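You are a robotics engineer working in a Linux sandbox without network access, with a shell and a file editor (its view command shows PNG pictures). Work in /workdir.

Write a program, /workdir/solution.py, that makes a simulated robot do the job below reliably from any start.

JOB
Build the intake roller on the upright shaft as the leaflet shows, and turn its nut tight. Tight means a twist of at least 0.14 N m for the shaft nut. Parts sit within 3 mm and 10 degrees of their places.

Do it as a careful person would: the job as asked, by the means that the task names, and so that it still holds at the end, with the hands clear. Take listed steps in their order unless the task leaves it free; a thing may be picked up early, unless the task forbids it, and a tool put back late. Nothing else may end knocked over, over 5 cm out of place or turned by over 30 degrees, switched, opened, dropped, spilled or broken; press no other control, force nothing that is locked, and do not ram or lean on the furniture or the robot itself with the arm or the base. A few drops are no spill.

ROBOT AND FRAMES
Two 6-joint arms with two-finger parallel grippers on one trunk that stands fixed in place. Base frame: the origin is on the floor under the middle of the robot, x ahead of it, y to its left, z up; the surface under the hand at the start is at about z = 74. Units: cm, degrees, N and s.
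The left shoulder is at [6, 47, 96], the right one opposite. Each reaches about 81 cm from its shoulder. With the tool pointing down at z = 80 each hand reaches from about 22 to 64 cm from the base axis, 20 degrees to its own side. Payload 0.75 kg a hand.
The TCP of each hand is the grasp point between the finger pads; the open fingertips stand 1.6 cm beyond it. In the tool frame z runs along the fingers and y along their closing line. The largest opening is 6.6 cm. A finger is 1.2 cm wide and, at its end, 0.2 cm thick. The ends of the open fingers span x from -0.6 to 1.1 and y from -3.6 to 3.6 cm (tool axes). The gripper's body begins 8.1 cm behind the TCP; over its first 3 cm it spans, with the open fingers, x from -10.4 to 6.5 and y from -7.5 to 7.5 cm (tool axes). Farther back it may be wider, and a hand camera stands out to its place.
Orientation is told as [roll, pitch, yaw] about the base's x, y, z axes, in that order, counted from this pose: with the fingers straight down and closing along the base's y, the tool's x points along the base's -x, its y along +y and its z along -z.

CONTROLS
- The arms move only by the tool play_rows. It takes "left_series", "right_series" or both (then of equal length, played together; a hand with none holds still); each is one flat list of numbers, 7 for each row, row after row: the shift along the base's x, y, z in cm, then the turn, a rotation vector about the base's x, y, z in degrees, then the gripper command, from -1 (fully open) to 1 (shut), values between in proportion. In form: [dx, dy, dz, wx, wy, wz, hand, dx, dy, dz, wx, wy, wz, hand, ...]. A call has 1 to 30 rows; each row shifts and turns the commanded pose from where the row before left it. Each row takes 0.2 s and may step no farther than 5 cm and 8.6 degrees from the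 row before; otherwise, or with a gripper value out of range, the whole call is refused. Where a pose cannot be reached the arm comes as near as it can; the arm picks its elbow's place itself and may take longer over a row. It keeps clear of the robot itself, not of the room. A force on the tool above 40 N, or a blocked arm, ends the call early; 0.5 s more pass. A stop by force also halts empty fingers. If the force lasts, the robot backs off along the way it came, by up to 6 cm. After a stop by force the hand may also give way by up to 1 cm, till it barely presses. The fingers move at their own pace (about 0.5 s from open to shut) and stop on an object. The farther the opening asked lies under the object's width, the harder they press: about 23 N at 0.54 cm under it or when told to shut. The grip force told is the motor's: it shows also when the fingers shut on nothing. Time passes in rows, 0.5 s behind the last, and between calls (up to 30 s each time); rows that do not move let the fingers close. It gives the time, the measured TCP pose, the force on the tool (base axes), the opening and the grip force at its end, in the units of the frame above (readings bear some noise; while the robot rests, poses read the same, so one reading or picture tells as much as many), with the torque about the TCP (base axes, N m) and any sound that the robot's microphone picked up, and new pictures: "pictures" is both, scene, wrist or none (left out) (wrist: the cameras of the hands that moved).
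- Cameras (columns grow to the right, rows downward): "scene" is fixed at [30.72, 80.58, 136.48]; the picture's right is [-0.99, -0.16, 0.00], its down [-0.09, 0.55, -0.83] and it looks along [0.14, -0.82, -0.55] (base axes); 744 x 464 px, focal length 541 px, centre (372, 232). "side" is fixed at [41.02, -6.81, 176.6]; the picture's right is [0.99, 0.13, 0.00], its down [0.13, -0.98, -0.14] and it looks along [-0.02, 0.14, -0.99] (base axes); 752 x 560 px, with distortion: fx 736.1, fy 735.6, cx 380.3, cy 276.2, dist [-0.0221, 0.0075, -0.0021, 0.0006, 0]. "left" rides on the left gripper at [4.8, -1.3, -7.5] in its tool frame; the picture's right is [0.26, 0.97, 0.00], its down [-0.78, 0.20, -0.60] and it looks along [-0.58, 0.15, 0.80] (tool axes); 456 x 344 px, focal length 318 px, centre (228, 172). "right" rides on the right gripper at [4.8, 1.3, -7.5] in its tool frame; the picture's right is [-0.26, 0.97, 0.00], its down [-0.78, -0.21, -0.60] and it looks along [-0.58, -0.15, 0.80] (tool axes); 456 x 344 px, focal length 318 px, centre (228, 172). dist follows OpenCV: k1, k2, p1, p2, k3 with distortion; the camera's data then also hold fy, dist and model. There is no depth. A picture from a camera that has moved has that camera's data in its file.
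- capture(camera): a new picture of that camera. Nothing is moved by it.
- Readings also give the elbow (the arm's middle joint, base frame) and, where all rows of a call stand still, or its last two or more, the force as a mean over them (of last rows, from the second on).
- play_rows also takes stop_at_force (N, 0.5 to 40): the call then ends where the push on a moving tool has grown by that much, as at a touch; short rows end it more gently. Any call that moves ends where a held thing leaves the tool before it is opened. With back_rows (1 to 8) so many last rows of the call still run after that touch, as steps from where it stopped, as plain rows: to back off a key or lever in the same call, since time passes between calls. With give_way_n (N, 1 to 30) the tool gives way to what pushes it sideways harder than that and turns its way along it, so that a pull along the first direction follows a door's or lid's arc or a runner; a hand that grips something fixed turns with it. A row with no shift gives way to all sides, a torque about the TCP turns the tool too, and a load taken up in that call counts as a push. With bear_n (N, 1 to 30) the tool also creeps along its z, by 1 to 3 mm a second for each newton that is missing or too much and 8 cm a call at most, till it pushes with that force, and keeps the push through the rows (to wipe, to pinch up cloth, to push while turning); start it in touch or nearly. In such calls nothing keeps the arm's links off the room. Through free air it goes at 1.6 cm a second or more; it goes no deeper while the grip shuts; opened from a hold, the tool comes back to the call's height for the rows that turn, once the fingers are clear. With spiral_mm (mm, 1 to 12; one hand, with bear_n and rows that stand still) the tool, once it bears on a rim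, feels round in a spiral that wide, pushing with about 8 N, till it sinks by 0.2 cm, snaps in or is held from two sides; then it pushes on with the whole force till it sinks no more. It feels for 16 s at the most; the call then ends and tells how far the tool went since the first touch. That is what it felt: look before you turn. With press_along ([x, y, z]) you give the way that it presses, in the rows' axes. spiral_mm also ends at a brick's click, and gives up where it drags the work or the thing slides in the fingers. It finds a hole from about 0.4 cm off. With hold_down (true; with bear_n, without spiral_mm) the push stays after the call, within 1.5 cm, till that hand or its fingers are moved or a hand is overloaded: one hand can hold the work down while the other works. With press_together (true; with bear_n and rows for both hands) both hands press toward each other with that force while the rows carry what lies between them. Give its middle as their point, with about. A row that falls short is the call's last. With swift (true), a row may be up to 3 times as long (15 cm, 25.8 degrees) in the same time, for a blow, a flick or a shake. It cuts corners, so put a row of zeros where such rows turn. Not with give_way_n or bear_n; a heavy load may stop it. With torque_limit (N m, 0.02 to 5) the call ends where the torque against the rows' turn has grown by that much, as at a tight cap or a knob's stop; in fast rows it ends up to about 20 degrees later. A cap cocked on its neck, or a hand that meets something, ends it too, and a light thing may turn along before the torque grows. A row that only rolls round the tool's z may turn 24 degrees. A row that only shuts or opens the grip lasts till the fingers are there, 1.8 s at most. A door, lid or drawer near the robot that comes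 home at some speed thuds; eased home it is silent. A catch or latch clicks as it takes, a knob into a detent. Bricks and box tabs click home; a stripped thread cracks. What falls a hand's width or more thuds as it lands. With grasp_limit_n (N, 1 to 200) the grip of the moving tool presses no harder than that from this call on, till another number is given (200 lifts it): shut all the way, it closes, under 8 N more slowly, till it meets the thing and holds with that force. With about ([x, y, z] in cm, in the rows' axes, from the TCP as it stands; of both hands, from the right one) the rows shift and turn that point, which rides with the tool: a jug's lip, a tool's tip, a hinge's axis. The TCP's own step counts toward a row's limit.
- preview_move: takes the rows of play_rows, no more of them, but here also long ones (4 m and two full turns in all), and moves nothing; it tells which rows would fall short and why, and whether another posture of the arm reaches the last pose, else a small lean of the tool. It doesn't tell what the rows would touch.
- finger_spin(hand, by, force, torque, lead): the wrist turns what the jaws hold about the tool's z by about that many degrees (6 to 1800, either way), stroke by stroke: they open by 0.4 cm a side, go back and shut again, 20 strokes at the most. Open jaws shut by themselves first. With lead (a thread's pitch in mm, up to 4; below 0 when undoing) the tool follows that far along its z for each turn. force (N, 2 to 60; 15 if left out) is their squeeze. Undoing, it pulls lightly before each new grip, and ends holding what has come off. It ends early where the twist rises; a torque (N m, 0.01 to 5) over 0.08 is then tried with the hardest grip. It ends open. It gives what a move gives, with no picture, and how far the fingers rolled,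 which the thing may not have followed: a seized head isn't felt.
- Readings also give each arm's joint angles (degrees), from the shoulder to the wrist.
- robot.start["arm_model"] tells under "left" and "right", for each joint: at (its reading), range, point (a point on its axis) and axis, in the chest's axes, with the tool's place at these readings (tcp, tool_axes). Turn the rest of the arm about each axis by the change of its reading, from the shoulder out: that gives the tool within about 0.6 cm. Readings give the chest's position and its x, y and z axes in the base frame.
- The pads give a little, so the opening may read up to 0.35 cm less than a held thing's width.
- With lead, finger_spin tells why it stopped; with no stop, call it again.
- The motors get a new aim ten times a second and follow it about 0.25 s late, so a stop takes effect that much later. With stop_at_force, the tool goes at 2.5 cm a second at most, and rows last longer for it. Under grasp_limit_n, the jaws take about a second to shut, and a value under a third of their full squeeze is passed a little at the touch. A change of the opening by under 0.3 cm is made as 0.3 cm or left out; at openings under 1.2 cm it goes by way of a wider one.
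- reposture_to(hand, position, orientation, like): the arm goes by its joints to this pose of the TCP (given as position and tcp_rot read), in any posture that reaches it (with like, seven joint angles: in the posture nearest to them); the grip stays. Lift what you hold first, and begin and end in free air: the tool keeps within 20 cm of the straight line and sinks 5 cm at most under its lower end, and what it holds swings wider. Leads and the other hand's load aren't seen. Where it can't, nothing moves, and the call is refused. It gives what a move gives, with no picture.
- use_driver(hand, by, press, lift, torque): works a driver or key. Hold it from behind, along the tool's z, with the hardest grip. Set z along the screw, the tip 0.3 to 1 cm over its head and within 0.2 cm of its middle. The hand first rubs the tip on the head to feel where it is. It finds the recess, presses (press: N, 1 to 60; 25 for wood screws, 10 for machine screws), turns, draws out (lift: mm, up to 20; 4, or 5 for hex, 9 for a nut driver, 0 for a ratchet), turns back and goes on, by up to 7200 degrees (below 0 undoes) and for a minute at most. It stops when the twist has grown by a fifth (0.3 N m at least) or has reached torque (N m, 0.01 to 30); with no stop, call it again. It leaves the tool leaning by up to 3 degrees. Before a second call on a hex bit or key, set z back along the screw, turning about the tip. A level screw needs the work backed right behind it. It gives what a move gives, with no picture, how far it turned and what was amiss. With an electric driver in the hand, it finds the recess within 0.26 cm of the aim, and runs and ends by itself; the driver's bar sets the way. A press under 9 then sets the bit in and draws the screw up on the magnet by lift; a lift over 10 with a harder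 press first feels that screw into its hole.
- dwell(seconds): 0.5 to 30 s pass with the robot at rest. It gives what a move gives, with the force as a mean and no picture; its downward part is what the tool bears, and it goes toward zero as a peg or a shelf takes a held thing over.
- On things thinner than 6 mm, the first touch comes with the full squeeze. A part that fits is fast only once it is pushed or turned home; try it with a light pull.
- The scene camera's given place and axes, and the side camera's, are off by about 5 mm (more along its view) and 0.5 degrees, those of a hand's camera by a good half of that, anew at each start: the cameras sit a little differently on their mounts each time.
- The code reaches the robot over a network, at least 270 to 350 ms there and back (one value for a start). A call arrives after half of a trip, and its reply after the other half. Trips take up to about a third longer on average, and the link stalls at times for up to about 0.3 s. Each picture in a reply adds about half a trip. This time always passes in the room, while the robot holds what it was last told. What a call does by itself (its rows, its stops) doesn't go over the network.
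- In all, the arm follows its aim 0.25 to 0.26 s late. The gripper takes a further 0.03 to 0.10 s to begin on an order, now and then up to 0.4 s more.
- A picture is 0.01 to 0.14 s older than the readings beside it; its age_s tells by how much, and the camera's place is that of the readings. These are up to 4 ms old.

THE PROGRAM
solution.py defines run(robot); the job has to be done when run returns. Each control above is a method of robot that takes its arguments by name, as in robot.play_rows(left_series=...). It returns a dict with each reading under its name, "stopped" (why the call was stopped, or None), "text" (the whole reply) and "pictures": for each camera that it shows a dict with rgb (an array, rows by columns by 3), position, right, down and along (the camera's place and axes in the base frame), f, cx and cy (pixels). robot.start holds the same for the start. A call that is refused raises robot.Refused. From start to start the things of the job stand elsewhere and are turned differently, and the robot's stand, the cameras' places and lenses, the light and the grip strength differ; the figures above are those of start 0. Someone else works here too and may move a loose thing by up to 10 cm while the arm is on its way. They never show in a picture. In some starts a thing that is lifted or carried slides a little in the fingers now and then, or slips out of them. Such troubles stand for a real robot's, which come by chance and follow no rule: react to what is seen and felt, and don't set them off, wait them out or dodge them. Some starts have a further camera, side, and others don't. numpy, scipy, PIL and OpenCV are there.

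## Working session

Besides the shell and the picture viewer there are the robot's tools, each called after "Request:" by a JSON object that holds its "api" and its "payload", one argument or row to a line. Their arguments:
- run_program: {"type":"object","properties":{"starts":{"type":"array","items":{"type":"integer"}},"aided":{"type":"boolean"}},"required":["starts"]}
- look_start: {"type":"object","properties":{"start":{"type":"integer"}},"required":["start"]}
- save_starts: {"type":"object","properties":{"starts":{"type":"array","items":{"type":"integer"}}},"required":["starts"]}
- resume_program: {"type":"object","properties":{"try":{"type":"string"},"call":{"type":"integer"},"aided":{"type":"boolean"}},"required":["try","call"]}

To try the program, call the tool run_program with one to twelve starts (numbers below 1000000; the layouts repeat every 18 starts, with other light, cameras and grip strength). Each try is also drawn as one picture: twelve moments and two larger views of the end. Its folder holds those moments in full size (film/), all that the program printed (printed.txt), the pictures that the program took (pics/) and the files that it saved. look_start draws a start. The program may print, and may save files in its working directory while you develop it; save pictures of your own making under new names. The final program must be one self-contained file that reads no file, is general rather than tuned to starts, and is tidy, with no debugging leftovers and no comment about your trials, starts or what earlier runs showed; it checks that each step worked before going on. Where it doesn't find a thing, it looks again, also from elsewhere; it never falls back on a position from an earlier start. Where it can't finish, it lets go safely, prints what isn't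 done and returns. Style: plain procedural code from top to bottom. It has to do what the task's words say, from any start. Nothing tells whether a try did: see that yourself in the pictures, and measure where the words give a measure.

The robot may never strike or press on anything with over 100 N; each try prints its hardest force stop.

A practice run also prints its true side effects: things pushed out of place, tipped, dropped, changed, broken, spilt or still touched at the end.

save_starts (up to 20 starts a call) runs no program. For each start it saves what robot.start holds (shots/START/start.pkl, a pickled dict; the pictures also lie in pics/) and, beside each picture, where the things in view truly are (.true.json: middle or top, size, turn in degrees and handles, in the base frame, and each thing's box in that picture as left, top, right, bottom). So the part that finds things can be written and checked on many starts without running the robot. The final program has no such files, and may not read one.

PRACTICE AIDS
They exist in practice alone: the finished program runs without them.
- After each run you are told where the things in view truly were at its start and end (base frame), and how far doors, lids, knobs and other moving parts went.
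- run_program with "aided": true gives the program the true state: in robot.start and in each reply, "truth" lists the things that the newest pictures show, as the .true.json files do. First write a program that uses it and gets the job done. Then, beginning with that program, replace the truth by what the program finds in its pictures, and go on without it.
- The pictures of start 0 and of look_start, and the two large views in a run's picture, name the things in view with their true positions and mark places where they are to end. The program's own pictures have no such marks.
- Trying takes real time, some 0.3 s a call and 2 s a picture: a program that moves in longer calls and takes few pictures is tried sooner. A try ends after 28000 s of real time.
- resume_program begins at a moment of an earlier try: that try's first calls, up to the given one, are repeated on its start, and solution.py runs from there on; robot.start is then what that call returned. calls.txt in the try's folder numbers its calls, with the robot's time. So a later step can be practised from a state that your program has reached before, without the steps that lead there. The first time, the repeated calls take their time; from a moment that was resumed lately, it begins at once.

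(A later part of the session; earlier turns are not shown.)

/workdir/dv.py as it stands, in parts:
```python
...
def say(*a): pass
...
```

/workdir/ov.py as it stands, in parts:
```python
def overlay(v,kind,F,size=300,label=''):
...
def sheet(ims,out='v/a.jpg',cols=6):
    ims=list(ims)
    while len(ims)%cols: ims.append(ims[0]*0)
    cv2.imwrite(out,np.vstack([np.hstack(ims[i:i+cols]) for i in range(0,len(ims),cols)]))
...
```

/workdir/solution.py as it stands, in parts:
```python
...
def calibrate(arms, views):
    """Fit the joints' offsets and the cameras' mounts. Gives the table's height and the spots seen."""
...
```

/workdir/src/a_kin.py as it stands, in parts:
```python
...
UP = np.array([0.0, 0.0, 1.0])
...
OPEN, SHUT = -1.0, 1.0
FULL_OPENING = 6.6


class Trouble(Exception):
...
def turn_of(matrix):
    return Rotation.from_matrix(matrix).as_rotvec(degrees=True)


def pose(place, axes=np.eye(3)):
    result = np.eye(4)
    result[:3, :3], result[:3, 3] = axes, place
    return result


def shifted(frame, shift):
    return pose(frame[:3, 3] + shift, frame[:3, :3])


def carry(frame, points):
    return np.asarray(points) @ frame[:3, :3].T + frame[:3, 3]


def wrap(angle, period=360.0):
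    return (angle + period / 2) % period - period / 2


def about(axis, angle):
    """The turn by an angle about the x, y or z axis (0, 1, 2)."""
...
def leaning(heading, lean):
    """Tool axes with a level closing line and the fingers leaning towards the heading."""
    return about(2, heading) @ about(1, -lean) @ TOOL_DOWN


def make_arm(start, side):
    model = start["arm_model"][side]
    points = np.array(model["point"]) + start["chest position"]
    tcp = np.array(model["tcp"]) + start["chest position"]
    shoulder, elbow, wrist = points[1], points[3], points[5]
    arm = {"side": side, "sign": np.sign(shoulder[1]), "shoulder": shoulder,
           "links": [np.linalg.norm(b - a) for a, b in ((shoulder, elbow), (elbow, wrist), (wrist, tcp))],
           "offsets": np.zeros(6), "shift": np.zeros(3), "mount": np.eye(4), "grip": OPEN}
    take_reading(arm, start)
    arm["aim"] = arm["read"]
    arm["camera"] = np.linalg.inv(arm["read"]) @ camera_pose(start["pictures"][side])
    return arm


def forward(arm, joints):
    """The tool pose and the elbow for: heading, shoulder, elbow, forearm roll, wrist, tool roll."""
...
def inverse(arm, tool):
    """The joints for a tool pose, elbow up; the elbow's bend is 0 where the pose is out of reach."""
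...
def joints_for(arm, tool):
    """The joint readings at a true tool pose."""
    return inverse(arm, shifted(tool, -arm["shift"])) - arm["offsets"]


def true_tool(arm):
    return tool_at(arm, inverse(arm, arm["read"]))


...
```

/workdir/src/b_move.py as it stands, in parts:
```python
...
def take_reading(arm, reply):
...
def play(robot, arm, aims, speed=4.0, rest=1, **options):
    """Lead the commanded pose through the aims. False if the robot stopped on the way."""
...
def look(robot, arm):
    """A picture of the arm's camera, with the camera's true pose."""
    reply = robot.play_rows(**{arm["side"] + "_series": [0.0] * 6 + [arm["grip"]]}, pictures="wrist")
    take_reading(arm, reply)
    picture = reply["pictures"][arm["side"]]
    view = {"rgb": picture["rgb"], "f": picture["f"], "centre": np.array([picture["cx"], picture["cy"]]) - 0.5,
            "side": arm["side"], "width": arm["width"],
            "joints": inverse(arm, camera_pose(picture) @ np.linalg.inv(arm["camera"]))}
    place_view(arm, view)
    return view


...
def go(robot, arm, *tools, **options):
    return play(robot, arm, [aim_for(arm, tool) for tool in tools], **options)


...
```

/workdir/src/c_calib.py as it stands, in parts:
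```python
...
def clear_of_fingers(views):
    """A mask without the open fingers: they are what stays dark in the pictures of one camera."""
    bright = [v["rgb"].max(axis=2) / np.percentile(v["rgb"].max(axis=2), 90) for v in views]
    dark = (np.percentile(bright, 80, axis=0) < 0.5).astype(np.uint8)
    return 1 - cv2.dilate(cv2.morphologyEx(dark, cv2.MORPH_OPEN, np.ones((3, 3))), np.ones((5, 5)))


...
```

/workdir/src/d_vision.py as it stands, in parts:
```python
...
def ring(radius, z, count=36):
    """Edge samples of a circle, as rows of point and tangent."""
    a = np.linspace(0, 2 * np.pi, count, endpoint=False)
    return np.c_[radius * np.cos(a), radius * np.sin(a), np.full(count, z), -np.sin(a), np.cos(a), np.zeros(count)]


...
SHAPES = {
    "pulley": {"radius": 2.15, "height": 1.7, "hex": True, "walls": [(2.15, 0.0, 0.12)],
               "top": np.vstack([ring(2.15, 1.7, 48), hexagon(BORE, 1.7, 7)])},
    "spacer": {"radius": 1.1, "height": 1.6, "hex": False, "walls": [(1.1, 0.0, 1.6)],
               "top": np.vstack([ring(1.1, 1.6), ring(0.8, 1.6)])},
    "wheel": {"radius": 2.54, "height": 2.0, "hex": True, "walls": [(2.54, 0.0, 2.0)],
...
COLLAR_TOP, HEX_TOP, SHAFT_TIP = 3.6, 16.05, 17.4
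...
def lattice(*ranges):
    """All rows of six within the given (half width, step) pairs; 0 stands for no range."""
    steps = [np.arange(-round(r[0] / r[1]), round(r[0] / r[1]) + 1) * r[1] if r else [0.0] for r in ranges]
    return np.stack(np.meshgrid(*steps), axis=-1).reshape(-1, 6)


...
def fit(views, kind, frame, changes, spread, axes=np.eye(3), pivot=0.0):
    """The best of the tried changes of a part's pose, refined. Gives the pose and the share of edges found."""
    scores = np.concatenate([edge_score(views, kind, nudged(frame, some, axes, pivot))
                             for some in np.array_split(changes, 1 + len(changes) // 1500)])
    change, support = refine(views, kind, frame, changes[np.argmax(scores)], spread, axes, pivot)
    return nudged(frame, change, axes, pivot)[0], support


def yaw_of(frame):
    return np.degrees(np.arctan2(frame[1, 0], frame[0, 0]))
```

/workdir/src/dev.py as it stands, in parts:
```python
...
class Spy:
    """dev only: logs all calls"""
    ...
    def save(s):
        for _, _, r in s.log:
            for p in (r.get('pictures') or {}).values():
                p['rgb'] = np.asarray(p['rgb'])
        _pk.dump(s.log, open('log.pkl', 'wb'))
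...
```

```bash
cd /workdir && cat src/c_calib.py src/d_vision.py src/dev.py src/t_survey.py dv.py ov.py t8.py
```

```text
# ---------------------------------------------------------------- calibration

def rays(view, pixels):
    """Directions in the camera's frame."""
    pixels = np.atleast_2d(pixels)
    return np.c_[(pixels - view["centre"]) / view["f"], np.ones(len(pixels))]


def project(view, points):
    local = (np.asarray(points) - view["pose"][:3, 3]) @ view["pose"][:3, :3]
    return local[..., :2] / np.maximum(local[..., 2:], 0.5) * view["f"] + view["centre"]


def clear_of_fingers(views):
    """A mask without the open fingers: they are what stays dark in the pictures of one camera."""
    bright = [v["rgb"].max(axis=2) / np.percentile(v["rgb"].max(axis=2), 90) for v in views]
    dark = (np.percentile(bright, 80, axis=0) < 0.5).astype(np.uint8)
    return 1 - cv2.dilate(cv2.morphologyEx(dark, cv2.MORPH_OPEN, np.ones((3, 3))), np.ones((5, 5)))


def find_matches(views):
    """Rows of (first view, second view, ray in the first, ray in the second) for spots seen twice."""
    sift = cv2.SIFT_create(contrastThreshold=0.012, enable_precise_upscale=True)
    spots = []
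    for view in views:
        keys, marks = sift.detectAndCompute(cv2.cvtColor(view["rgb"], cv2.COLOR_RGB2GRAY),
                                            cv2.erode(view["clear"], np.ones((7, 7))))
        if len(keys) < 2:
            spots.append(None)
            continue
        spots.append((rays(view, [k.pt for k in keys]), np.sqrt(marks / marks.sum(axis=1, keepdims=True))))
    rows = []
    for i, j in zip(*np.triu_indices(len(views), 1)):
        if spots[i] is None or spots[j] is None:
            continue
        pairs = cv2.BFMatcher().knnMatch(spots[i][1], spots[j][1], k=2)
        pairs = np.array([(a.queryIdx, a.trainIdx) for a, b in pairs if a.distance < 0.8 * b.distance])
        if len(pairs) < 8:
            continue
        found = np.c_[np.tile([i, j], (len(pairs), 1)), spots[i][0][pairs[:, 0]], spots[j][0][pairs[:, 1]]]
        rows.append(found[::1 + len(found) // 120])
    return np.vstack(rows)


def cross_rays(poses, matches):
    """For each match: how far its rays miss each other (radians), where they meet, and at what angle."""
    i, j = matches[:, :2].astype(int).T
    a, b = (np.einsum("nij,nj->ni", poses[k, :3, :3], r / np.linalg.norm(r, axis=1, keepdims=True))
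            for k, r in ((i, matches[:, 2:5]), (j, matches[:, 5:8])))
    base = poses[j, :3, 3] - poses[i, :3, 3]
    normal = np.cross(a, b)
    miss = (normal * base).sum(axis=1) / np.hypot(np.linalg.norm(np.cross(base, a), axis=1),
                                                   np.linalg.norm(np.cross(base, b), axis=1))
    sine = np.maximum(np.linalg.norm(normal, axis=1), 1e-6)
    depth = (np.cross(base, b) * normal).sum(axis=1) / sine ** 2
    return miss, poses[i, :3, 3] + depth[:, None] * a, np.where(depth > 4, sine, 0)


def calibrate(arms, views):
    """Fit the joints' offsets and the cameras' mounts. Gives the table's height and the spots seen."""
    matches = find_matches(views)
    spread = np.tile([1, 1, 1, 3, 3, 3] + [0.2] * 3 + [0.3] * 3 + [0.3] * 3, len(arms))

    def poses_for(guess):
        for arm, own in zip(arms, guess.reshape(len(arms), -1)):
            arm["offsets"], arm["mount"], arm["shift"] = own[:6], pose(own[9:12], turn(own[6:9])), own[12:]
            for view in views:
                if view["side"] == arm["side"]:
                    place_view(arm, view)
        return np.array([view["pose"] for view in views])

    def misses(guess, chosen):
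        return cross_rays(poses_for(guess), chosen)[0] * views[0]["f"]

    guess = np.zeros(len(spread))
    for scale in (16, 12, 8, 6, 4, 3, 2, 1.5, 1, 0.7, 0.5, 0.5, 0.4, 0.4):
        _, spots, sine = cross_rays(poses_for(guess), matches)
        chosen = matches[(sine > 0.1) & (spots[:, 2] > 68) & (spots[:, 2] < 108)]
        miss = misses(guess, chosen)
        slope = np.array([misses(guess + step, chosen) - miss for step in np.eye(len(guess)) * 1e-4]).T * 1e4
        weight = 1 / (1 + (miss / scale / 1.5) ** 2) ** 2 / scale ** 2 / 4
        guess -= np.linalg.solve(slope.T @ (slope * weight[:, None]) + np.diag(spread ** -2.0),
                                 slope.T @ (weight * miss) + guess / spread ** 2)
    miss, spots, sine = cross_rays(poses_for(guess), matches)
    good = (abs(miss) * views[0]["f"] < 0.7) & (sine > 0.2)
    heights = spots[good, 2]
    table = 74.0
    for band in (1.0, 0.5, 0.3, 0.2, 0.2, 0.15):
        table = np.average(heights, weights=np.exp(-0.5 * ((heights - table) / band) ** 2) + 1e-12)
    return table, spots[good], matches[good]


# ---------------------------------------------------------------- the parts' shapes
# A part's frame has its origin in the middle of its underside, z up and x towards a flat of its bore.

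def ring(radius, z, count=36):
    """Edge samples of a circle, as rows of point and tangent."""
    a = np.linspace(0, 2 * np.pi, count, endpoint=False)
    return np.c_[radius * np.cos(a), radius * np.sin(a), np.full(count, z), -np.sin(a), np.cos(a), np.zeros(count)]


def line(a, b, count):
    a, b = np.array(a, float), np.array(b, float)
    return np.c_[a + np.outer((np.arange(count) + 0.7) / (count + 0.4), b - a),
                 np.tile((b - a) / np.linalg.norm(b - a), (count, 1))]


def repeated(corners, z, count, times=6):
    """Edge samples of a level chain of corners that is repeated round the axis."""
    chain = np.vstack([line([*a, z], [*b, z], count) for a, b in zip(corners, corners[1:])])
    return np.vstack([(chain.reshape(-1, 3) @ about(2, 360 * k / times).T).reshape(-1, 6) for k in range(times)])


def hexagon(apothem, z, count=6):
    return repeated([(apothem, -apothem / np.sqrt(3)), (apothem, apothem / np.sqrt(3))], z, count)


def wall(radius, low, high, eye):
    """What shows of an upright cylinder below its top: the near half of its foot and its two flanks."""
    foot = ring(radius, low)
    edges = [foot[foot[:, :2] @ eye[:2] > 1.05 * radius ** 2]]
    if np.hypot(*eye[:2]) > 1.5 * radius and high - low > 0.4:
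        for way in (-1, 1):
            a = np.arctan2(eye[1], eye[0]) + way * np.arccos(radius / np.hypot(*eye[:2]))
            x, y = radius * np.cos(a), radius * np.sin(a)
            edges.append(line([x, y, low], [x, y, high], 4))
    return np.vstack(edges)


BORE = 0.675
STAR_ARM = [(0.93, -0.45), (2.75, -0.21), (2.86, 0.0), (2.75, 0.21), (0.93, 0.45)]
WINDOW = [(1.24, -0.37), (1.24, 0.37), (2.01, 0.83), (2.17, 0.0), (2.01, -0.83), (1.24, -0.37)]
SHAPES = {
    "pulley": {"radius": 2.15, "height": 1.7, "hex": True, "walls": [(2.15, 0.0, 0.12)],
               "top": np.vstack([ring(2.15, 1.7, 48), hexagon(BORE, 1.7, 7)])},
    "spacer": {"radius": 1.1, "height": 1.6, "hex": False, "walls": [(1.1, 0.0, 1.6)],
               "top": np.vstack([ring(1.1, 1.6), ring(0.8, 1.6)])},
    "wheel": {"radius": 2.54, "height": 2.0, "hex": True, "walls": [(2.54, 0.0, 2.0)],
              "top": np.vstack([ring(2.54, 2.0, 48), hexagon(BORE, 2.0, 5), repeated(WINDOW, 2.0, 3)])},
    "star": {"radius": 2.88, "height": 1.4, "hex": True, "walls": [],
             "top": np.vstack([repeated(STAR_ARM[:2], 1.4, 8), repeated(STAR_ARM[1:4], 1.4, 1),
                               repeated(STAR_ARM[3:], 1.4, 8), hexagon(BORE, 1.4, 5)])},
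    "bearing": {"radius": 1.43, "height": 0.9, "hex": True, "walls": [(1.58, 0.0, 0.15)],
                "top": np.vstack([ring(1.43, 0.9), ring(1.21, 0.9), ring(0.92, 0.9), hexagon(BORE, 0.9, 7)])},
    "nut": {"radius": 1.29, "height": 1.3, "hex": False, "walls": [(1.29, 0.0, 1.3)],
            "top": np.vstack([ring(1.29, 1.3), ring(0.42, 1.3, 24)])},
}
PLATE, SHAFT_FLAT, STUB_RADIUS = 4.15, 0.635, 0.38
COLLAR_TOP, HEX_TOP, SHAFT_TIP = 3.6, 16.05, 17.4


def outline(kind, eye):
    """The edges of a part that show from the eye, both in the part's frame."""
    if kind == "plate":
        return np.vstack([repeated([(PLATE, -PLATE), (PLATE, PLATE)], 0.6, 20, 4), ring(1.3, COLLAR_TOP, 24)])
    if kind == "shaft":
        corners = np.array([about(2, 30 + 60 * k)[:2, 0] for k in range(6)]) * SHAFT_FLAT / np.cos(np.pi / 6)
        across = np.cross(np.c_[corners, np.zeros(6)], eye)[:, 2] / np.linalg.norm(corners - eye[:2], axis=1)
        shown = {np.argmax(across), np.argmin(across), *np.flatnonzero(corners @ eye[:2] > 0.3 * np.hypot(*eye[:2]))}
        rim = hexagon(SHAFT_FLAT, HEX_TOP, 5)
        return np.vstack([line([*corners[k], HEX_TOP - 5], [*corners[k], HEX_TOP], 16) for k in shown]
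                         + [rim[rim[:, :2] @ eye[:2] > 0], ring(0.25, SHAFT_TIP, 16),
                            wall(STUB_RADIUS, HEX_TOP + 0.3, SHAFT_TIP - 0.2, eye)[-8:]])
    shape = SHAPES[kind]
    return np.vstack([shape["top"]] + [wall(*cylinder, eye) for cylinder in shape["walls"]])


# ---------------------------------------------------------------- fitting a shape to pictures

def sample(image, pixels, outside=0):
    """Interpolate an image at an array of pixels."""
    flat = pixels.reshape(-1, 2)
    rows = np.resize(flat, (-(-len(flat) // 1024), 1024, 2)).astype(np.float32)
    values = cv2.remap(image, rows, None, cv2.INTER_LINEAR, borderValue=(outside,) * 4)
    return values.reshape(-1, *image.shape[2:])[:len(flat)].reshape(pixels.shape[:-1] + image.shape[2:])


def edge_strength(view, pixels, normals):
    """How sharply the picture changes across the given normals, more than along them."""
    if "slopes" not in view:
        soft = cv2.GaussianBlur(np.sqrt(view["rgb"].astype(np.float32) + 4), (0, 0), 0.9)
        view["slopes"] = [cv2.Sobel(soft, -1, 1, 0) / 8, cv2.Sobel(soft, -1, 0, 1) / 8]
    x, y = (sample(slope, pixels) for slope in view["slopes"])
    across = np.linalg.norm(x * normals[..., :1] + y * normals[..., 1:], axis=-1)
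    along = np.linalg.norm(y * normals[..., :1] - x * normals[..., 1:], axis=-1)
    return np.maximum(across - 0.7 * along, 0)


def in_sight(view, pixels):
    return sample(view["clear"].astype(np.float32), pixels) > 0.99


def draw(view, edges, frames):
    """The pixels and normals of edge samples, for each of several poses of their part."""
    points = edges[:, :3] @ frames[:, :3, :3].transpose(0, 2, 1) + frames[:, None, :3, 3]
    pixels = project(view, points)
    along = project(view, points + 0.02 * edges[:, 3:] @ frames[:, :3, :3].transpose(0, 2, 1)) - pixels
    return pixels, along[..., ::-1] * [-1, 1] / (np.linalg.norm(along, axis=-1, keepdims=True) + 1e-9)


def edges_for(view, kind, frame):
    return outline(kind, carry(np.linalg.inv(frame), view["pose"][:3, 3]))


def nudged(frame, changes, axes=np.eye(3), pivot=0.0):
    """Poses shifted along and turned about the axes, by rows of six, round a point on the part's own axis."""
    changes = np.atleast_2d(changes)
    frames = np.tile(np.eye(4), (len(changes), 1, 1))
    frames[:, :3, :3] = turn(changes[:, 3:] @ axes.T) @ frame[:3, :3]
    frames[:, :3, 3] = carry(frame, pivot * UP) + changes[:, :3] @ axes.T - pivot * frames[:, :3, 2]
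    return frames


def lattice(*ranges):
    """All rows of six within the given (half width, step) pairs; 0 stands for no range."""
    steps = [np.arange(-round(r[0] / r[1]), round(r[0] / r[1]) + 1) * r[1] if r else [0.0] for r in ranges]
    return np.stack(np.meshgrid(*steps), axis=-1).reshape(-1, 6)


def edge_score(views, kind, frames):
    """For each pose: how much of the outline lies on edges in the pictures, from 0 to 1."""
    total, count = np.zeros(len(frames)), np.full(len(frames), 5.0)
    for view in views:
        pixels, normals = draw(view, edges_for(view, kind, frames[len(frames) // 2]), frames)
        strength, seen = edge_strength(view, pixels, normals), in_sight(view, pixels)
        total += (seen * strength / (strength + 0.25)).sum(axis=1)
        count += seen.sum(axis=1)
    return total / count


def refine(views, kind, frame, change, spread, axes=np.eye(3), pivot=0.0):
    """Draw the outline onto the nearest edges. Gives the change of pose and the share of edges found."""
    spread = np.maximum(spread, 1e-4)
    change, found = np.array(change, float), np.zeros(1)
    for span in (3.0, 2.5, 2.0, 1.5, 1.5, 1.5):
        frames = nudged(frame, change + np.vstack([np.zeros(6), np.eye(6) * 0.01]), axes, pivot)
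        steps = np.linspace(-span, span, 25)
        slopes, gaps, peaks = [], [], []
        for view in views:
            pixels, normals = draw(view, edges_for(view, kind, frames[0]), frames)
            seen = in_sight(view, pixels[0])
            if not seen.any():
                continue
            pixels, normal = pixels[:, seen], normals[0, seen]
            profile = edge_strength(view, pixels[0][:, None] + steps[:, None] * normal[:, None], normal[:, None])
            summit = np.zeros(profile.shape, bool)
            summit[:, 1:-1] = (profile[:, 1:-1] >= profile[:, 2:]) & (profile[:, 1:-1] > profile[:, :-2])
            best = np.argmax(summit * np.sqrt(profile) * np.exp(-0.5 * (steps / span) ** 2), axis=1)
            peaks.append((summit * profile)[np.arange(len(best)), best])
            gaps.append(steps[best])
            slopes.append(((pixels[1:] - pixels[0]) * normal).sum(axis=2).T / 0.01)
        if not slopes:
            break
        slope, gap, peak = np.vstack(slopes), np.concatenate(gaps), np.concatenate(peaks)
        weight = peak / (peak + 0.25) / (1 + (gap / (0.4 * span)) ** 2) * 0.5
        change += np.linalg.solve(slope.T @ (slope * weight[:, None]) + np.diag(spread ** -2.0),
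                                  slope.T @ (weight * gap) - change / spread ** 2)
        found = (peak > 0.1) & (abs(gap) < 1.0)
    return change, found.mean()


def fit(views, kind, frame, changes, spread, axes=np.eye(3), pivot=0.0):
    """The best of the tried changes of a part's pose, refined. Gives the pose and the share of edges found."""
    scores = np.concatenate([edge_score(views, kind, nudged(frame, some, axes, pivot))
                             for some in np.array_split(changes, 1 + len(changes) // 1500)])
    change, support = refine(views, kind, frame, changes[np.argmax(scores)], spread, axes, pivot)
    return nudged(frame, change, axes, pivot)[0], support


def yaw_of(frame):
    return np.degrees(np.arctan2(frame[1, 0], frame[0, 0]))


import pickle as _pk, time as _tm
class Spy:
    """dev only: logs all calls"""
    def __init__(s, robot):
        s._r = robot; s.start = robot.start; s.log = [('start', {}, robot.start)]; s.Refused = robot.Refused
    def __getattr__(s, name):
        f = getattr(s._r, name)
        def g(**kw):
            r = f(**kw); s.log.append((name, kw, r)); return r
        return g
    def save(s):
        for _, _, r in s.log:
            for p in (r.get('pictures') or {}).values():
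                p['rgb'] = np.asarray(p['rgb'])
        _pk.dump(s.log, open('log.pkl', 'wb'))
_f = []
def say(*a):
    if not _f: _f.append(open('dbg.txt', 'w'))
    print(*a, file=_f[0], flush=True)
np.set_printoptions(precision=2, suppress=True, linewidth=200)
SURVEY = [(26, 34, 104, 0, -12), (38, 34, 103, -15, -15), (36, 26, 100, 30, 22), (44, 22, 100, -20, 0), (42, 14, 100, -40, 28),
          (42, 22, 101, -110, -8), (42, 8, 100, -70, 10), (35, 13, 104, -30, -12), (30, 2, 101, 20, 5), (24, 6, 104, -15, -14)]
def run(robot):
    robot = Spy(robot)
    arms = [make_arm(robot.start, s) for s in ('left', 'right')]
    views = []
    def home(arm): return pose([22, 38 * arm['sign'], 106], leaning(0, 0))
    for arm in arms: reposture(robot, arm, home(arm))
    for arm in arms:
        for x, y, z, heading, lean in SURVEY:
            aim = pose([x, y * arm['sign'], z], leaning(heading * arm['sign'], lean))
            q0 = inverse(arm, arm['read'])
            ok = play(robot, arm, [aim], rest=0)
            views.append(look(robot, arm))
            q = inverse(arm, aim)
            say(arm['side'], ok, 'lag', (q - views[-1]['joints']) * np.sign(q - q0))
        play(robot, arm, [home(arm)])
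    calibrate(arms, views)
    _pk.dump((arms, views), open('survey.pkl', 'wb'))
    arm = arms[0]; close = []
    truth = robot.start['truth']
    sh = [t for t in truth if t['name'] == 'roller shaft'][0]['centre']
    seen = set()
    for t in truth:
        if t['name'] in ('belt pulley', 'green intake wheel', 'orange star wheel', 'roller bearing', 'black spacer', 'shaft nut') and t['name'] not in seen:
            c = np.array(t['centre'])
            if np.linalg.norm(c[:2] - [6, 47]) > 56: continue
            seen.add(t['name'])
            head = np.degrees(np.arctan2(*(c - sh)[1::-1])) + 180
            head = np.clip(wrap(head + 40), -110, 110) - 40
            ax = leaning(head, 0)
            go(robot, arm, pose([c[0], c[1], 97], ax))
            for dz, lean in ((6, 5), (3.2, 0), (3, 30)):
                go(robot, arm, pose(c + [0, 0, dz] - about(2, head)[:, 0] * 1.0, leaning(head, lean)))
                close.append((t, look(robot, arm)))
            go(robot, arm, pose([c[0], c[1], 97], ax))
    go(robot, arm, pose([sh[0] - 6, sh[1] + 6, 100], leaning(-45, 10)))
    for dx, z, head, lean in ((3, 95, -45, 5), (1, 94, -45, 30), (2, 94, -90, 15), (2, 94, 0, 15), (4, 93, -45, 45)):
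        go(robot, arm, pose(np.array([sh[0], sh[1], z]) - about(2, head)[:, 0] * dx, leaning(head, lean)))
        close.append(('shaft', look(robot, arm)))
    go(robot, arm, pose([sh[0] - 6, sh[1] + 6, 100], leaning(-45, 10)))
    go(robot, arm, pose([sh[0] - 12, sh[1] + 12, 98], leaning(-30, -5)))
    for g in (-1, -.5, 0, .4, 1):
        arm['grip'] = g
        play(robot, arm, [], rest=3)
        close.append(('grip', look(robot, arm)))
    _pk.dump((arms, close), open('close.pkl', 'wb'))
    robot.save()
import pickle,sys,time,glob,re
import numpy as np,cv2
for f in sorted(glob.glob('/workdir/src/[a-r]_*.py')): exec(compile(open(f).read(),f,'exec'))
np.set_printoptions(precision=2,suppress=True,linewidth=200)
def say(*a): pass
exec(open('/workdir/ov.py').read())
def overlay(v,kind,F,size=300,label=''):
    px,_=draw(v,edges_for(v,kind,F),F[None]); px=px[0]
    c=(px.min(0)+px.max(0))/2; h=max(np.ptp(px,axis=0).max()*.6,12); k=size/2/h
    M=np.array([[k,0,size/2-k*c[0]],[0,k,size/2-k*c[1]]])
    im=cv2.warpAffine(v['rgb'][:,:,::-1].copy(),M,(size,size),flags=cv2.INTER_CUBIC)
    im=(255*(im/255.)**.8).astype(np.uint8)
    for u in (px-c)*k+size/2: cv2.circle(im,tuple(np.round(u*8).astype(int)),7,(255,0,255),-1,cv2.LINE_AA,3)
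    cv2.putText(im,label,(3,14),0,.45,(255,255,0),1)
    return im
def sheet(ims,out='v/a.jpg',cols=6):
    ims=list(ims)
    while len(ims)%cols: ims.append(ims[0]*0)
    cv2.imwrite(out,np.vstack([np.hstack(ims[i:i+cols]) for i in range(0,len(ims),cols)]))
KIND={'belt pulley':'pulley','black spacer':'spacer','green intake wheel':'wheel','orange star wheel':'star','roller bearing':'bearing','shaft nut':'nut'}
exec(open('dv.py').read())
arms,views=pickle.load(open('runs/007_start12/survey.pkl','rb')); _,close=pickle.load(open('runs/007_start12/close.pkl','rb'))
for a in arms:
    a['shift']=np.zeros(3); own=[v for v in views if v['side']==a['side']]; a['clear']=clear_of_fingers(own)
    for v in own: v['clear']=a['clear']
table,spots,m=calibrate(arms,views); print(table,[(a['offsets'],a['shift'],a['mount'][:3,3]) for a in arms])
for t,v in close: place_view(arms[0],v); v['clear']=arms[0]['clear']
ims=[]
for k in range(0,15,3):
    t=close[k][0]; kind=KIND[t['name']]; F0=pose([*t['centre'][:2],table])
    for vs in ([close[k][1]],[close[k+1][1]],[close[k+2][1]],[c[1] for c in close[k:k+3]]):
        t0=time.time()
        F,sup=fit(vs,kind,F0,lattice((.8,.08),(.8,.08),0,0,0,(30,6) if SHAPES[kind]['hex'] else 0),[2,2,.15,0,0,100])
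        print(kind,F[:3,3]-[*t['centre'][:2],74],round(wrap(yaw_of(F)-t['yaw'],60),1),round(sup,2),round(time.time()-t0,2))
    ims+=[overlay(v,kind,F) for v in vs]
vs=[c[1] for c in close[:21]]+views
F,sup=fit([close[20][1]],'plate',pose([46,8,table]),lattice((.8,.1),(.8,.1),0,0,0,(6,3)),[2,2,.15,0,0,100]); print(F[:3,3],yaw_of(F),sup)
ims+=[overlay(v,'plate',F) for v in (close[20][1],close[12][1],close[5][1],close[11][1])]
for vs in [[c[1]] for c in close[15:20]]+[[c[1] for c in close[15:20]]]:
    G,sup=fit(vs,'shaft',F,lattice((.3,.05),(.3,.05),0,0,0,(30,6)),[.3,.3,.1,0,0,100]); print(G[:3,3],yaw_of(G),sup)
ims+=[overlay(v,'shaft',G) for v in vs]
sheet(ims)
```

View /workdir/start0/pics/000_scene.png

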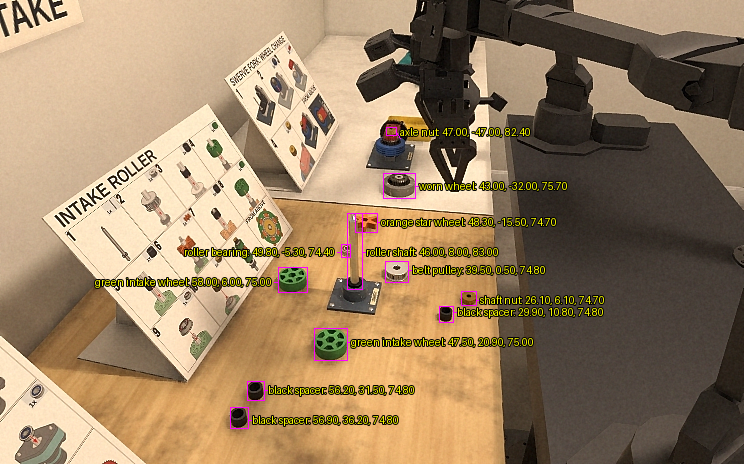

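```bash
cd /workdir && python3 - <<'E'
import json,glob,numpy as np
for s in range(18):
    T={}
    for f in glob.glob(f'shots/{s}/pics/*.true.json'):
        d=json.load(open(f))
        items=d if isinstance(d,list) else d.get('things',d)
        for t in items:
            T[(t['name'],tuple(np.round(t.get('centre',t.get('top')),1)))]=t
    out=[]
    for (n,c) in T:
        k={'belt pulley':'P','black spacer':'s','green intake wheel':'G','orange star wheel':'O','roller bearing':'B','shaft nut':'N','roller shaft':'#'}.get(n)
        if k: out.append((k,c))
    out.sort()
    print(s,' '.join(f'{k}({c[0]:.0f},{c[1]:.0f})' for k,c in out))
E
```

```text
0 #(46,8) B(50,-5) G(48,21) G(58,6) N(26,6) O(48,-16) P(40,0) s(30,11) s(56,32) s(57,36)
1 #(36,-2) B(24,-21) G(31,-13) G(46,-12) N(44,-0) O(37,-22) P(44,8) s(19,1) s(28,18) s(45,-6)
2 #(36,-2) B(23,-27) G(44,19) G(44,7) N(37,8) O(46,-23) P(33,22) s(26,-9) s(27,-2) s(36,-14)
3 #(46,13) B(38,-8) G(45,28) G(49,1) N(43,-14) O(56,-8) P(32,1) s(30,27) s(38,42) s(57,17)
4 #(46,-2) B(38,-22) G(29,9) G(40,8) N(31,-4) O(52,-26) P(60,-24) s(55,24) s(56,-1) s(60,-12)
5 #(51,3) B(46,11) G(37,6) G(42,25) N(59,-12) O(45,-17) P(35,-15) s(42,17) s(55,26) s(62,24)
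6 #(46,-2) B(33,12) G(31,-3) G(54,12) N(52,-14) O(29,-15) P(40,11) s(42,19) s(47,10) s(48,6)
7 #(36,-2) B(27,1) G(43,11) G(51,18) N(28,-10) O(47,-15) P(35,-12) s(30,18) s(44,3) s(45,-2)
8 #(46,-7) B(51,-22) G(46,15) G(56,-11) N(27,-15) O(44,-14) P(58,-18) s(33,-12) s(40,-25) s(43,4)
9 #(46,-22) B(44,-13) G(52,-32) G(54,5) N(34,-9) O(60,-20) P(27,-26) s(36,-26) s(45,-37) s(54,-7)
10 #(36,3) B(30,-16) G(40,26) G(48,1) N(47,-11) O(42,13) P(42,-11) s(19,11) s(27,5) s(29,-4)
11 #(46,-7) B(37,-16) G(37,19) G(58,13) N(58,-26) O(49,-18) P(30,-28) s(31,6) s(56,-5) s(57,-15)
12 #(46,8) B(44,18) G(29,35) G(42,30) N(39,-12) O(31,12) P(36,1) s(51,19) s(56,21) s(58,-14)
13 #(41,-2) B(42,-11) G(28,18) G(48,15) N(51,-2) O(39,-24) P(36,7) s(30,-0) s(38,22) s(46,27)
14 #(46,8) B(39,-13) G(30,14) G(48,36) N(40,-4) O(48,1) P(51,-10) s(37,8) s(51,22) s(55,14)
15 #(46,3) B(61,6) G(41,32) G(45,-8) N(47,16) O(34,4) P(37,16) s(28,-5) s(36,26) s(47,11)
16 #(51,-7) B(65,-19) G(34,9) G(46,9) N(42,-3) O(55,6) P(35,-9) s(45,20) s(47,-18) s(53,-32)
17 #(46,-7) B(47,5) G(29,-4) G(59,8) N(44,-32) O(62,-18) P(30,-26) s(38,13) s(49,-15) s(59,-2)
```

```bash
cd /workdir && ls runs runs/007_start12 && sed -n 1,8p runs/007_start12/calls.txt | cut -c1-200 && sed -n 40,50p runs/007_start12/calls.txt | cut -c1-200; cat runs/007_start12/dbg.txt | head -22; python3 - <<'E'
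import pickle
L=pickle.load(open('/workdir/runs/007_start12/log.pkl','rb'))
print(L[50][2]['text'][:1500])
print(L[0][2]['arm_model']['left']['range'])
E
```

```text
runs:
002_start1
003_start0
004_start0
004_start18
006_start0
007_start12

runs/007_start12:
calls.txt
close.pkl
dbg.txt
film
film.png
log.pkl
pics
printed.txt
solution.py
survey.pkl
1 1.7 s reposture_to
2 4.1 s reposture_to
3 5.3 s play_rows
4 6.3 s play_rows
5 8.1 s play_rows
6 9.0 s play_rows
7 11.7 s play_rows
8 12.7 s play_rows
40 65.8 s play_rows
41 66.8 s play_rows
42 68.7 s play_rows
43 69.8 s play_rows
44 72.7 s play_rows
45 78.0 s play_rows
46 80.0 s play_rows
47 81.0 s play_rows
48 82.4 s play_rows
49 83.4 s play_rows
50 85.3 s play_rows
left True lag [ 0.03 -0.3   0.47  0.18  0.06 -0.13]
left True lag [ 0.08 -0.13  0.88 -0.03  0.23  0.25]
left True lag [0.19 0.5  0.04 0.38 0.16 0.4 ]
left True lag [ 0.1  -0.33  0.95  0.21  0.29 -0.01]
left True lag [0.04 1.94 0.55 0.02 0.99 0.04]
left True lag [-0.02 -0.29  0.97  0.27  0.29  0.31]
left True lag [ 0.11 -0.9  -0.01  0.12  0.88  0.35]
left True lag [ 0.01  2.4   0.06 -0.32 -0.2   0.29]
left True lag [ 0.06 -0.71  0.53  0.38  0.14  0.4 ]
left True lag [0.15 2.08 0.06 0.39 0.27 0.24]
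right True lag [ 0.21 -0.02  0.66  0.23 -0.06 -0.01]
right True lag [ 0.11 -0.46  0.31  0.2  -0.13  0.14]
right True lag [ 0.06  0.75 -0.24  0.22  0.09  0.16]
right True lag [ 0.2  -0.31  1.02  0.14  0.31  0.26]
right True lag [-0.06  1.84  0.53  0.13  0.89  0.31]
right True lag [-0.05 -0.4   0.72  0.32  0.28  0.26]
right True lag [-0.05 -0.34  0.95  0.22  0.02  0.16]
right True lag [0.1  1.8  1.01 0.22 0.15 0.25]
right True lag [ 0.03  0.02  1.51  0.19 -0.49  0.28]
right True lag [ 0.11  1.65 -0.77  0.08  0.48 -0.11]
time: 85.3
left_position: [35.02, 1.31, 77.22]
left_tcp_rot: [-0.4, -31.8, 34.2]
left_ft_force: [-2.9, 7.6, 2.1]
left_moment: [-0.14, 0.06, -0.04]
left_width: 6.6
left_gripper_force: 0.1
left_joint angles: [68.5, 56.9, 0.0, 59.2, -32.4, 73.9, 114.5]
left_elbow: [16.4, 20.6, 107.41]
right_position: [22.04, -37.86, 105.6]
right_tcp_rot: [-0.3, 0.8, 0.2]
right_ft_force: [1.6, 0.7, 0.6]
right_moment: [0.08, -0.03, -0.03]
right_width: 6.6
right_gripper_force: 0.1
right_joint angles: [29.6, -32.7, 0.0, 120.6, 0.2, 93.1, 29.3]
right_elbow: [-3.7, -52.51, 124.5]
left joints allow a turn about the tool's z of: [290.0, -60.0]
chest position: [-0.0, -0.01, 96.0]
chest axes: [[1.0, 0.0, 0.0], [0.0, 1.0, 0.0], [0.0, 0.0, 1.0]]
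[[-175.0, 175.0], [-104.0, 70.0], [0.0, 0.0], [2.0, 178.0], [-175.0, 175.0], [-105.0, 126.0], [-175.0, 175.0]]
```

```bash
cd /workdir && python3 - <<'E'
import re
s=open('src/a_kin.py').read()
s=s.replace('''"mount": np.eye(4), "grip": OPEN}''','''"mount": np.eye(4), "grip": OPEN,
           "lag": np.array(USUAL_LAG), "clear": np.ones(start["pictures"][side]["rgb"].shape[:2], np.uint8)}''')
s=s.replace('''FULL_OPENING = 6.6
''','''FULL_OPENING = 6.6
USUAL_LAG = [[0.1, -0.3, 0.05, 0.2, 0.1, 0.25], [-0.1, -1.9, -0.8, -0.2, -0.5, -0.25]]
''')
open('src/a_kin.py','w').write(s)
s=open('src/b_move.py').read()
s=s.replace('''"side": arm["side"], "width": arm["width"],''','''"side": arm["side"], "width": arm["width"], "clear": arm["clear"],''')
s+='''def steer(robot, arm, tool, speed=2.0, rest=1, **options):
    """One move to a true pose. Each joint's command leads by the lag that it last showed in that direction."""
    now, goal = inverse(arm, arm["read"]), joints_for(arm, tool)
    moving, backwards = abs(goal - now) > [0.02, 0.04, 0.04, 0.1, 0.1, 0.15], (goal < now).astype(int)
    command = np.where(moving, goal + arm["lag"][backwards, range(6)], inverse(arm, arm["aim"]))
    done = play(robot, arm, [forward(arm, command)[0]], speed, rest, **options)
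    after = inverse(arm, arm["read"])
    say('  steer', goal - now, 'left', goal - after, 'lag', command - after, 'mm', 10 * (tool[:3, 3] - true_tool(arm)[:3, 3]), 'F', arm['force'])
    if done:
        arm["lag"][backwards[moving], np.flatnonzero(moving)] = (command - after)[moving]
    return done


def settle(robot, arm, tool, within=0.06, tries=5):
    for _ in range(tries):
        steer(robot, arm, tool)
        if np.linalg.norm(tool[:3, 3] - true_tool(arm)[:3, 3]) < within:
            return True
    return False


def grip(robot, arm, width, **options):
    arm["grip"] = float(np.clip(1 - 2 * width / FULL_OPENING, OPEN, SHUT))
    return play(robot, arm, [], rest=2, **options)


'''
open('src/b_move.py','w').write(s)
s=open('src/d_vision.py').read()
s=s.replace('STAR_ARM = [(0.93, -0.45), (2.75, -0.21), (2.86, 0.0), (2.75, 0.21), (0.93, 0.45)]','STAR_ARM = [(1.0, -0.53), (2.75, -0.24), (2.86, 0.0), (2.75, 0.24), (1.0, 0.53)]')
s=s.replace('= 4.15, 0.635','= 4.0, 0.635').replace('ring(1.43, 0.9)','ring(1.41, 0.9)')
open('src/d_vision.py','w').write(s)
E
cat > mkstate.py <<'E'
exec(open('dv.py').read())
arms,views=pickle.load(open('runs/007_start12/survey.pkl','rb'))
for a in arms:
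    a['shift']=np.zeros(3); own=[v for v in views if v['side']==a['side']]; a['clear']=clear_of_fingers(own); a['lag']=np.array(USUAL_LAG)
    for v in own: v['clear']=a['clear']
table,spots,m=calibrate(arms,views)
for v in views: v.pop('slopes',None)
pickle.dump((arms,views,table,spots),open('st12.pkl','wb'))
print(table,[(a['offsets'],a['shift'],a['mount'][:3,3]) for a in arms])
E
python3 mkstate.py
cat > mk.sh <<'E'
#!/bin/sh
cd /workdir && cat src/[a-r]_*.py src/dev.py src/$1 > solution.py && python3 -m py_compile solution.py
E
chmod +x mk.sh
cat > src/t_e1.py <<'E'
def grasp_pose(frame, kind, heading, lean, table):
    h = SHAPES[kind]["height"]
    axes = leaning(heading, lean)
    c, s = np.cos(np.radians(lean)), np.sin(np.radians(lean))
    z = 0.3 + 1.6 * c + 0.7 * abs(s)
    mid = min(h - 0.3, max(h / 2, 0.6))
    back = (z - mid) / c
    return pose(frame[:3, 3] + mid * UP - back * axes[:, 2], axes)

def run(robot):
    robot = Spy(robot)
    arms, views, table, spots = _pk.load(open('/workdir/st12.pkl', 'rb'))
    for a in arms: take_reading(a, robot.start)
    arm = arms[0]; keep = []
    plate, sup = fit([v for v in views if v['side'] == 'left'], 'plate', pose([46, 8, table]), lattice((.8, .1), (.8, .1), 0, 0, 0, 0), [2, 2, .05, 0, 0, 3])
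    say('plate', plate[:3, 3], yaw_of(plate), sup)
    tip = carry(plate, SHAFT_TIP * UP)
    H, L = -44, 12
    go(robot, arm, pose(tip + [-8, 8, 9], leaning(H, L)))
    sv = []
    for dh, dl, back, up in ((0, 0, 2, 4), (45, 0, 2, 3.5), (-45, 0, 2, 3.5), (0, 25, 2, 3.5), (0, 0, 0.5, 3.5)):
        go(robot, arm, pose(tip + up * UP - back * about(2, H)[:, 0], leaning(H, L + dl) @ about(2, dh)), rest=0)
        sv.append(look(robot, arm))
    shaft, sup = fit(sv, 'shaft', plate, lattice((.3, .05), (.3, .05), 0, 0, 0, (30, 6)), [.3, .3, .1, 0, 0, 100])
    say('shaft', shaft[:3, 3], yaw_of(shaft), sup)
    keep += [(v, 'shaft', shaft) for v in sv]
    go(robot, arm, pose(tip + [-6, 6, 6], leaning(H, L)))
    kind = 'pulley'; part = pose([36, 1, table]); h = -57
    g = grasp_pose(part, kind, h, L, table)
    go(robot, arm, shifted(g, 21 * UP), shifted(g, 8 * UP))
    steer(robot, arm, shifted(g, 4 * UP))
    v = look(robot, arm)
    part, sup = fit([v], kind, part, lattice((.8, .08), (.8, .08), 0, 0, 0, (30, 6)), [2, 2, .15, 0, 0, 100])
    say('part', part[:3, 3], yaw_of(part), sup); keep.append((v, kind, part))
    h += wrap(H - yaw_of(shaft) - (h - yaw_of(part)), 60)
    g = grasp_pose(part, kind, h, L, table); say('heading', h)
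    for up in (3.2, 2.4, 1.6, 0.8, 0.3, 0):
        steer(robot, arm, shifted(g, up * UP))
    v = look(robot, arm)
    part2, sup = fit([v], kind, part, lattice((.3, .05), (.3, .05), 0, 0, 0, (6, 3)), [2, 2, .15, 0, 0, 100])
    say('part', part2[:3, 3], yaw_of(part2), sup); keep.append((v, kind, part2))
    grip(robot, arm, 0, grasp_limit_n=15)
    say('width', arm['width'], robot.log[-1][2]['left_gripper_force'])
    arm['clear'] = np.ones_like(arm['clear'])
    held = np.linalg.inv(v['tool']) @ part2
    for up in (0, 3, 21):
        if up: steer(robot, arm, shifted(g, up * UP), speed=3)
        v = look(robot, arm)
        f, sup = fit([v], kind, v['tool'] @ held, lattice((.3, .05), (.3, .05), 0, 0, 0, (6, 3)), [.5, .5, .3, 3, 3, 20], pivot=1.0)
        now = np.linalg.inv(v['tool']) @ f
        say('held', up, now[:3, 3], 'turn', turn_of(now[:3, :3] @ held[:3, :3].T), sup, 'was', held[:3, 3]); keep.append((v, kind, f))
    held = now
    def tool_for(z): return pose(shaft[:3, 3] + z * UP, about(2, yaw)) @ np.linalg.inv(held)
    yaw = yaw_of(pose([0, 0, 0], leaning(H, L)) @ held); yaw += wrap(yaw_of(shaft) - yaw, 60)
    steer(robot, arm, tool_for(SHAFT_TIP + 4), speed=3)
    for up in (3, 2.3, 1.6, 1.0, 0.5, 0.2):
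        steer(robot, arm, tool_for(SHAFT_TIP + up))
        if up in (3, .2):
            v = look(robot, arm); keep.append((v, 'shaft', shaft)); keep.append((v, kind, v['tool'] @ held))
    _pk.dump((arms, table, shaft, held, yaw, keep), open('e1.pkl', 'wb'))
    say('calls', len(robot.log) - 1)
    robot.save()
E
./mk.sh t_e1.py
```

```text
74.10623458775419 [(array([ 0.14, -0.15,  0.1 , -2.46, -0.28,  2.5 ]), array([-0.01,  0.14,  0.05]), array([-0.33,  0.11,  0.28])), (array([-0.26, -0.21,  0.46, -1.21,  2.35,  0.23]), array([ 0.01, -0.14, -0.05]), array([-0.05, -0.09, -0.  ]))]
```

Request:
{"api": "resume_program", "payload": {
  "try": "007_start12",
  "call": 44,
  "aided": true
}}

```text
start 12: the program ran to its end; ended at 129 s after 37 calls; force stops 0; side effects: ir pulley is still touched; picture: runs/009_start12/film.png
truly, at the start (base frame, cm): belt pulley middle [35.7, 1.3, 74.8], turned -31.0 degrees; black spacer middle [57.8, -14.0, 74.8], turned -94.0 degrees; green intake wheel middle [42.0, 29.5, 75.0], turned -66.0 degrees; black spacer middle [55.8, 20.8, 74.8], turned 97.0 degrees; orange star wheel middle [30.9, 11.8, 74.7], turned -75.0 degrees; black spacer middle [50.6, 18.9, 74.8], turned -70.0 degrees; green intake wheel middle [29.0, 34.6, 75.0], turned 164.0 degrees; roller bearing middle [43.5, 18.2, 74.4], turned 5.0 degrees; shaft nut middle [39.0, -12.4, 74.7], turned 5.0 degrees; roller shaft middle [46.0, 8.0, 83.0], turned -90.0 degrees; output carrier middle [39.5, 46.0, 75.8], turned -50.0 degrees; cover nut middle [32.0, 50.0, 74.8], turned -90.0 degrees; worn wheel middle [43.0, -32.0, 75.7], turned -90.0 degrees; output bearing middle [40.0, 54.5, 74.5], turned -90.0 degrees
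truly, at the end (base frame, cm): belt pulley middle [45.9, 8.2, 92.4], turned -30.0 degrees; black spacer middle [57.8, -14.0, 74.8], turned -94.0 degrees; green intake wheel middle [42.0, 29.5, 75.0], turned -66.0 degrees; black spacer middle [55.8, 20.8, 74.8], turned 97.0 degrees; orange star wheel middle [30.9, 11.8, 74.7], turned -75.0 degrees; black spacer middle [50.6, 18.9, 74.8], turned -70.0 degrees; green intake wheel middle [29.0, 34.6, 75.0], turned 164.0 degrees; roller bearing middle [43.5, 18.2, 74.4], turned 5.0 degrees; shaft nut middle [39.0, -12.4, 74.7], turned 5.0 degrees; roller shaft middle [46.0, 8.0, 83.0], turned -90.0 degrees; roller leaflet middle [72.2, 9.6, 87.3], turned -87.0 degrees; axle nut middle [47.0, -47.0, 82.4], turned -90.0 degrees; red fork leg middle [47.0, -49.2, 81.2], turned -89.0 degrees; worn wheel middle [43.0, -32.0, 75.7], turned -90.0 degrees; new wheel middle [47.0, -47.0, 78.9], turned -90.0 degrees; output carrier middle [39.5, 46.0, 75.8], turned -50.0 degrees
```

```bash
cd /workdir && cat runs/009_start12/dbg.txt | cut -c1-230; cat > show.py <<'E'
exec(open('dv.py').read())
d=pickle.load(open(sys.argv[1],'rb')); keep=d[-1] if isinstance(d,tuple) else d
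a=int(sys.argv[2]) if len(sys.argv)>2 else 0; b=int(sys.argv[3]) if len(sys.argv)>3 else 999
sheet([overlay(v,k,F,label=str(i+a)) for i,(v,k,F) in enumerate(keep[a:b])],cols=5)
E
python3 show.py runs/009_start12/e1.pkl
```

```text
plate [45.59  7.51 74.14] 2.295455040151028 0.4981203007518797
shaft [45.54  7.45 74.22] -31.263753946144536 0.6945010183299389
  steer [ 0.01  3.23  2.12  0.07 -6.18 -0.29] left [ 0.   -0.06  0.28 -0.04 -0.25  0.06] lag [ 0.   -0.36  0.33 -0.04 -0.75 -0.19] mm [-0.41  0.52 -0.73] F [ 0.8 -0.2  3.1]
part [35.25  0.86 73.97] -31.1115487407824 0.9761904761904762
heading -43.84779479463786
  steer [ -1.93   0.65   0.89   4.16  -1.1  -17.53] left [ 0.05  0.07 -0.21 -0.2   0.21 -0.07] lag [-0.05 -0.29  0.12  0.   -0.54 -0.26] mm [ 0.15 -0.28  0.22] F [ 0.7 -0.8  1.9]
  steer [ 0.05  0.92 -0.09 -0.13 -0.76 -0.16] left [ 0.02 -0.04 -0.05  0.17  0.57  0.08] lag [ 0.12 -0.33 -0.85 -0.03  0.03 -0.18] mm [-0.18  1.67  0.26] F [-1.6  2.9  1.7]
  steer [ 0.02  0.83  0.03  0.24 -0.37 -0.02] left [-0.01  0.04  0.1   0.12 -0.42  0.08] lag [ 0.09 -0.29 -0.77  0.12 -0.39 -0.08] mm [ 0.43 -0.52 -0.62] F [-2.8  4.5  1.8]
  steer [-0.01  0.93  0.14  0.19 -1.34 -0.02] left [-0.02  0.01 -0.37 -0.16  0.25  0.14] lag [ 0.08 -0.28 -0.25 -0.04 -0.14  0.08] mm [ 0.29 -1.51  1.58] F [0.1 0.3 2.3]
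  steer [-0.02  0.58 -0.37 -0.11 -0.31  0.08] left [-0.03 -0.23  0.27  0.08 -0.31  0.05] lag [-0.08 -0.51 -0.58  0.05 -0.44  0.05] mm [-0.02 -0.19  1.06] F [-3.3  5.7  1.5]
  steer [-0.03  0.11  0.26  0.1  -0.64  0.01] left [-0.02 -0.01  0.38  0.03 -0.23  0.07] lag [-0.1  -0.52  0.13 -0.   -0.68  0.11] mm [-0.96  1.28 -1.65] F [ 0.7 -1.7  2.9]
part [35.27  0.87 74.03] -30.92140028246162 0.8737864077669902
width 4.03 13.6
held 0 [ 0.3  -0.06  1.94] turn [0.16 0.01 0.47] 0.8942307692307693 was [0.4  0.07 2.07]
  steer [-0.03 -3.28 -0.38 -0.33  4.2   0.47] left [ 0.   -0.12 -0.37 -0.07  0.17 -0.07] lag [-0.1  -2.02 -0.94 -0.03  0.27  0.18] mm [ 0.93 -1.78  2.91] F [ 0.4 -1.5 -4. ]
held 3 [ 0.28 -0.05  1.94] turn [-0.01 -0.73  0.49] 0.8846153846153846 was [0.4  0.07 2.07]
  steer [  0.01 -11.98 -15.29  -1.05  26.91   1.89] left [ 0.06 -0.31  0.33 -0.04 -0.25 -0.11] lag [-0.04 -2.33 -0.61 -0.06  0.02  0.07] mm [0.16 0.63 1.1 ] F [ 0.7 -0.6 -3.1]
held 21 [ 0.27 -0.05  1.96] turn [-0.01 -0.76  0.27] 0.9230769230769231 was [0.4  0.07 2.07]
  steer [13.9   3.39 -7.12 -3.26  3.74 14.27] left [-0.12  0.08 -0.28 -0.37 -0.08  0.36] lag [ 0.   -0.44 -0.89 -0.44 -0.06  0.43] mm [-0.82 -2.59  0.96] F [-6.3  6.6 -2.8]
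  steer [-0.12  0.13  1.53 -0.37 -1.95  0.36] left [-0.03  0.05 -0.1   0.1   0.11 -0.15] lag [-0.12 -0.39  0.03 -0.34 -0.56  0.28] mm [ 0.03  0.06 -0.02] F [ 1.2 -0.5  1.7]
  steer [-0.02  0.16  1.    0.09 -1.09 -0.14] left [ 0.05 -0.14  0.04  0.09  0.07 -0.12] lag [-0.05 -0.52  0.07 -0.34 -0.5   0.31] mm [0.3  0.83 1.08] F [ 1.3 -0.7  2. ]
  steer [ 0.05 -0.01  1.16  0.09 -1.18 -0.12] left [ 0.05 -0.05 -0.06  0.1   0.08 -0.17] lag [ 0.05 -0.56  0.   -0.34 -0.42  0.26] mm [0.57 0.59 0.77] F [ 1.9 -1.   1.6]
  steer [ 0.05  0.09  0.85  0.1  -0.97 -0.17] left [0.07 0.02 0.02 0.22 0.12 0.15] lag [ 0.12 -0.5   0.03 -0.22 -0.29 -0.03] mm [ 0.63  1.36 -0.45] F [ 1.2 -1.   1.5]
  steer [ 0.07  0.15  0.75  0.22 -0.74  0.15] left [-0.13 -0.01 -0.05  0.26  0.04 -0.03] lag [-0.01 -0.51 -0.02  0.26 -0.26 -0.21] mm [-0.21 -0.34  0.35] F [ 0.9 -1.1  1.5]
  steer [-0.13  0.08  0.37  0.26 -0.48 -0.03] left [ 0.01  0.03 -0.39 -0.28  0.2   0.21] lag [-0.11 -0.48 -0.41 -0.02 -0.06  0.03] mm [ 0.09 -1.18  1.83] F [1.2 0.3 1.7]
calls 37
```

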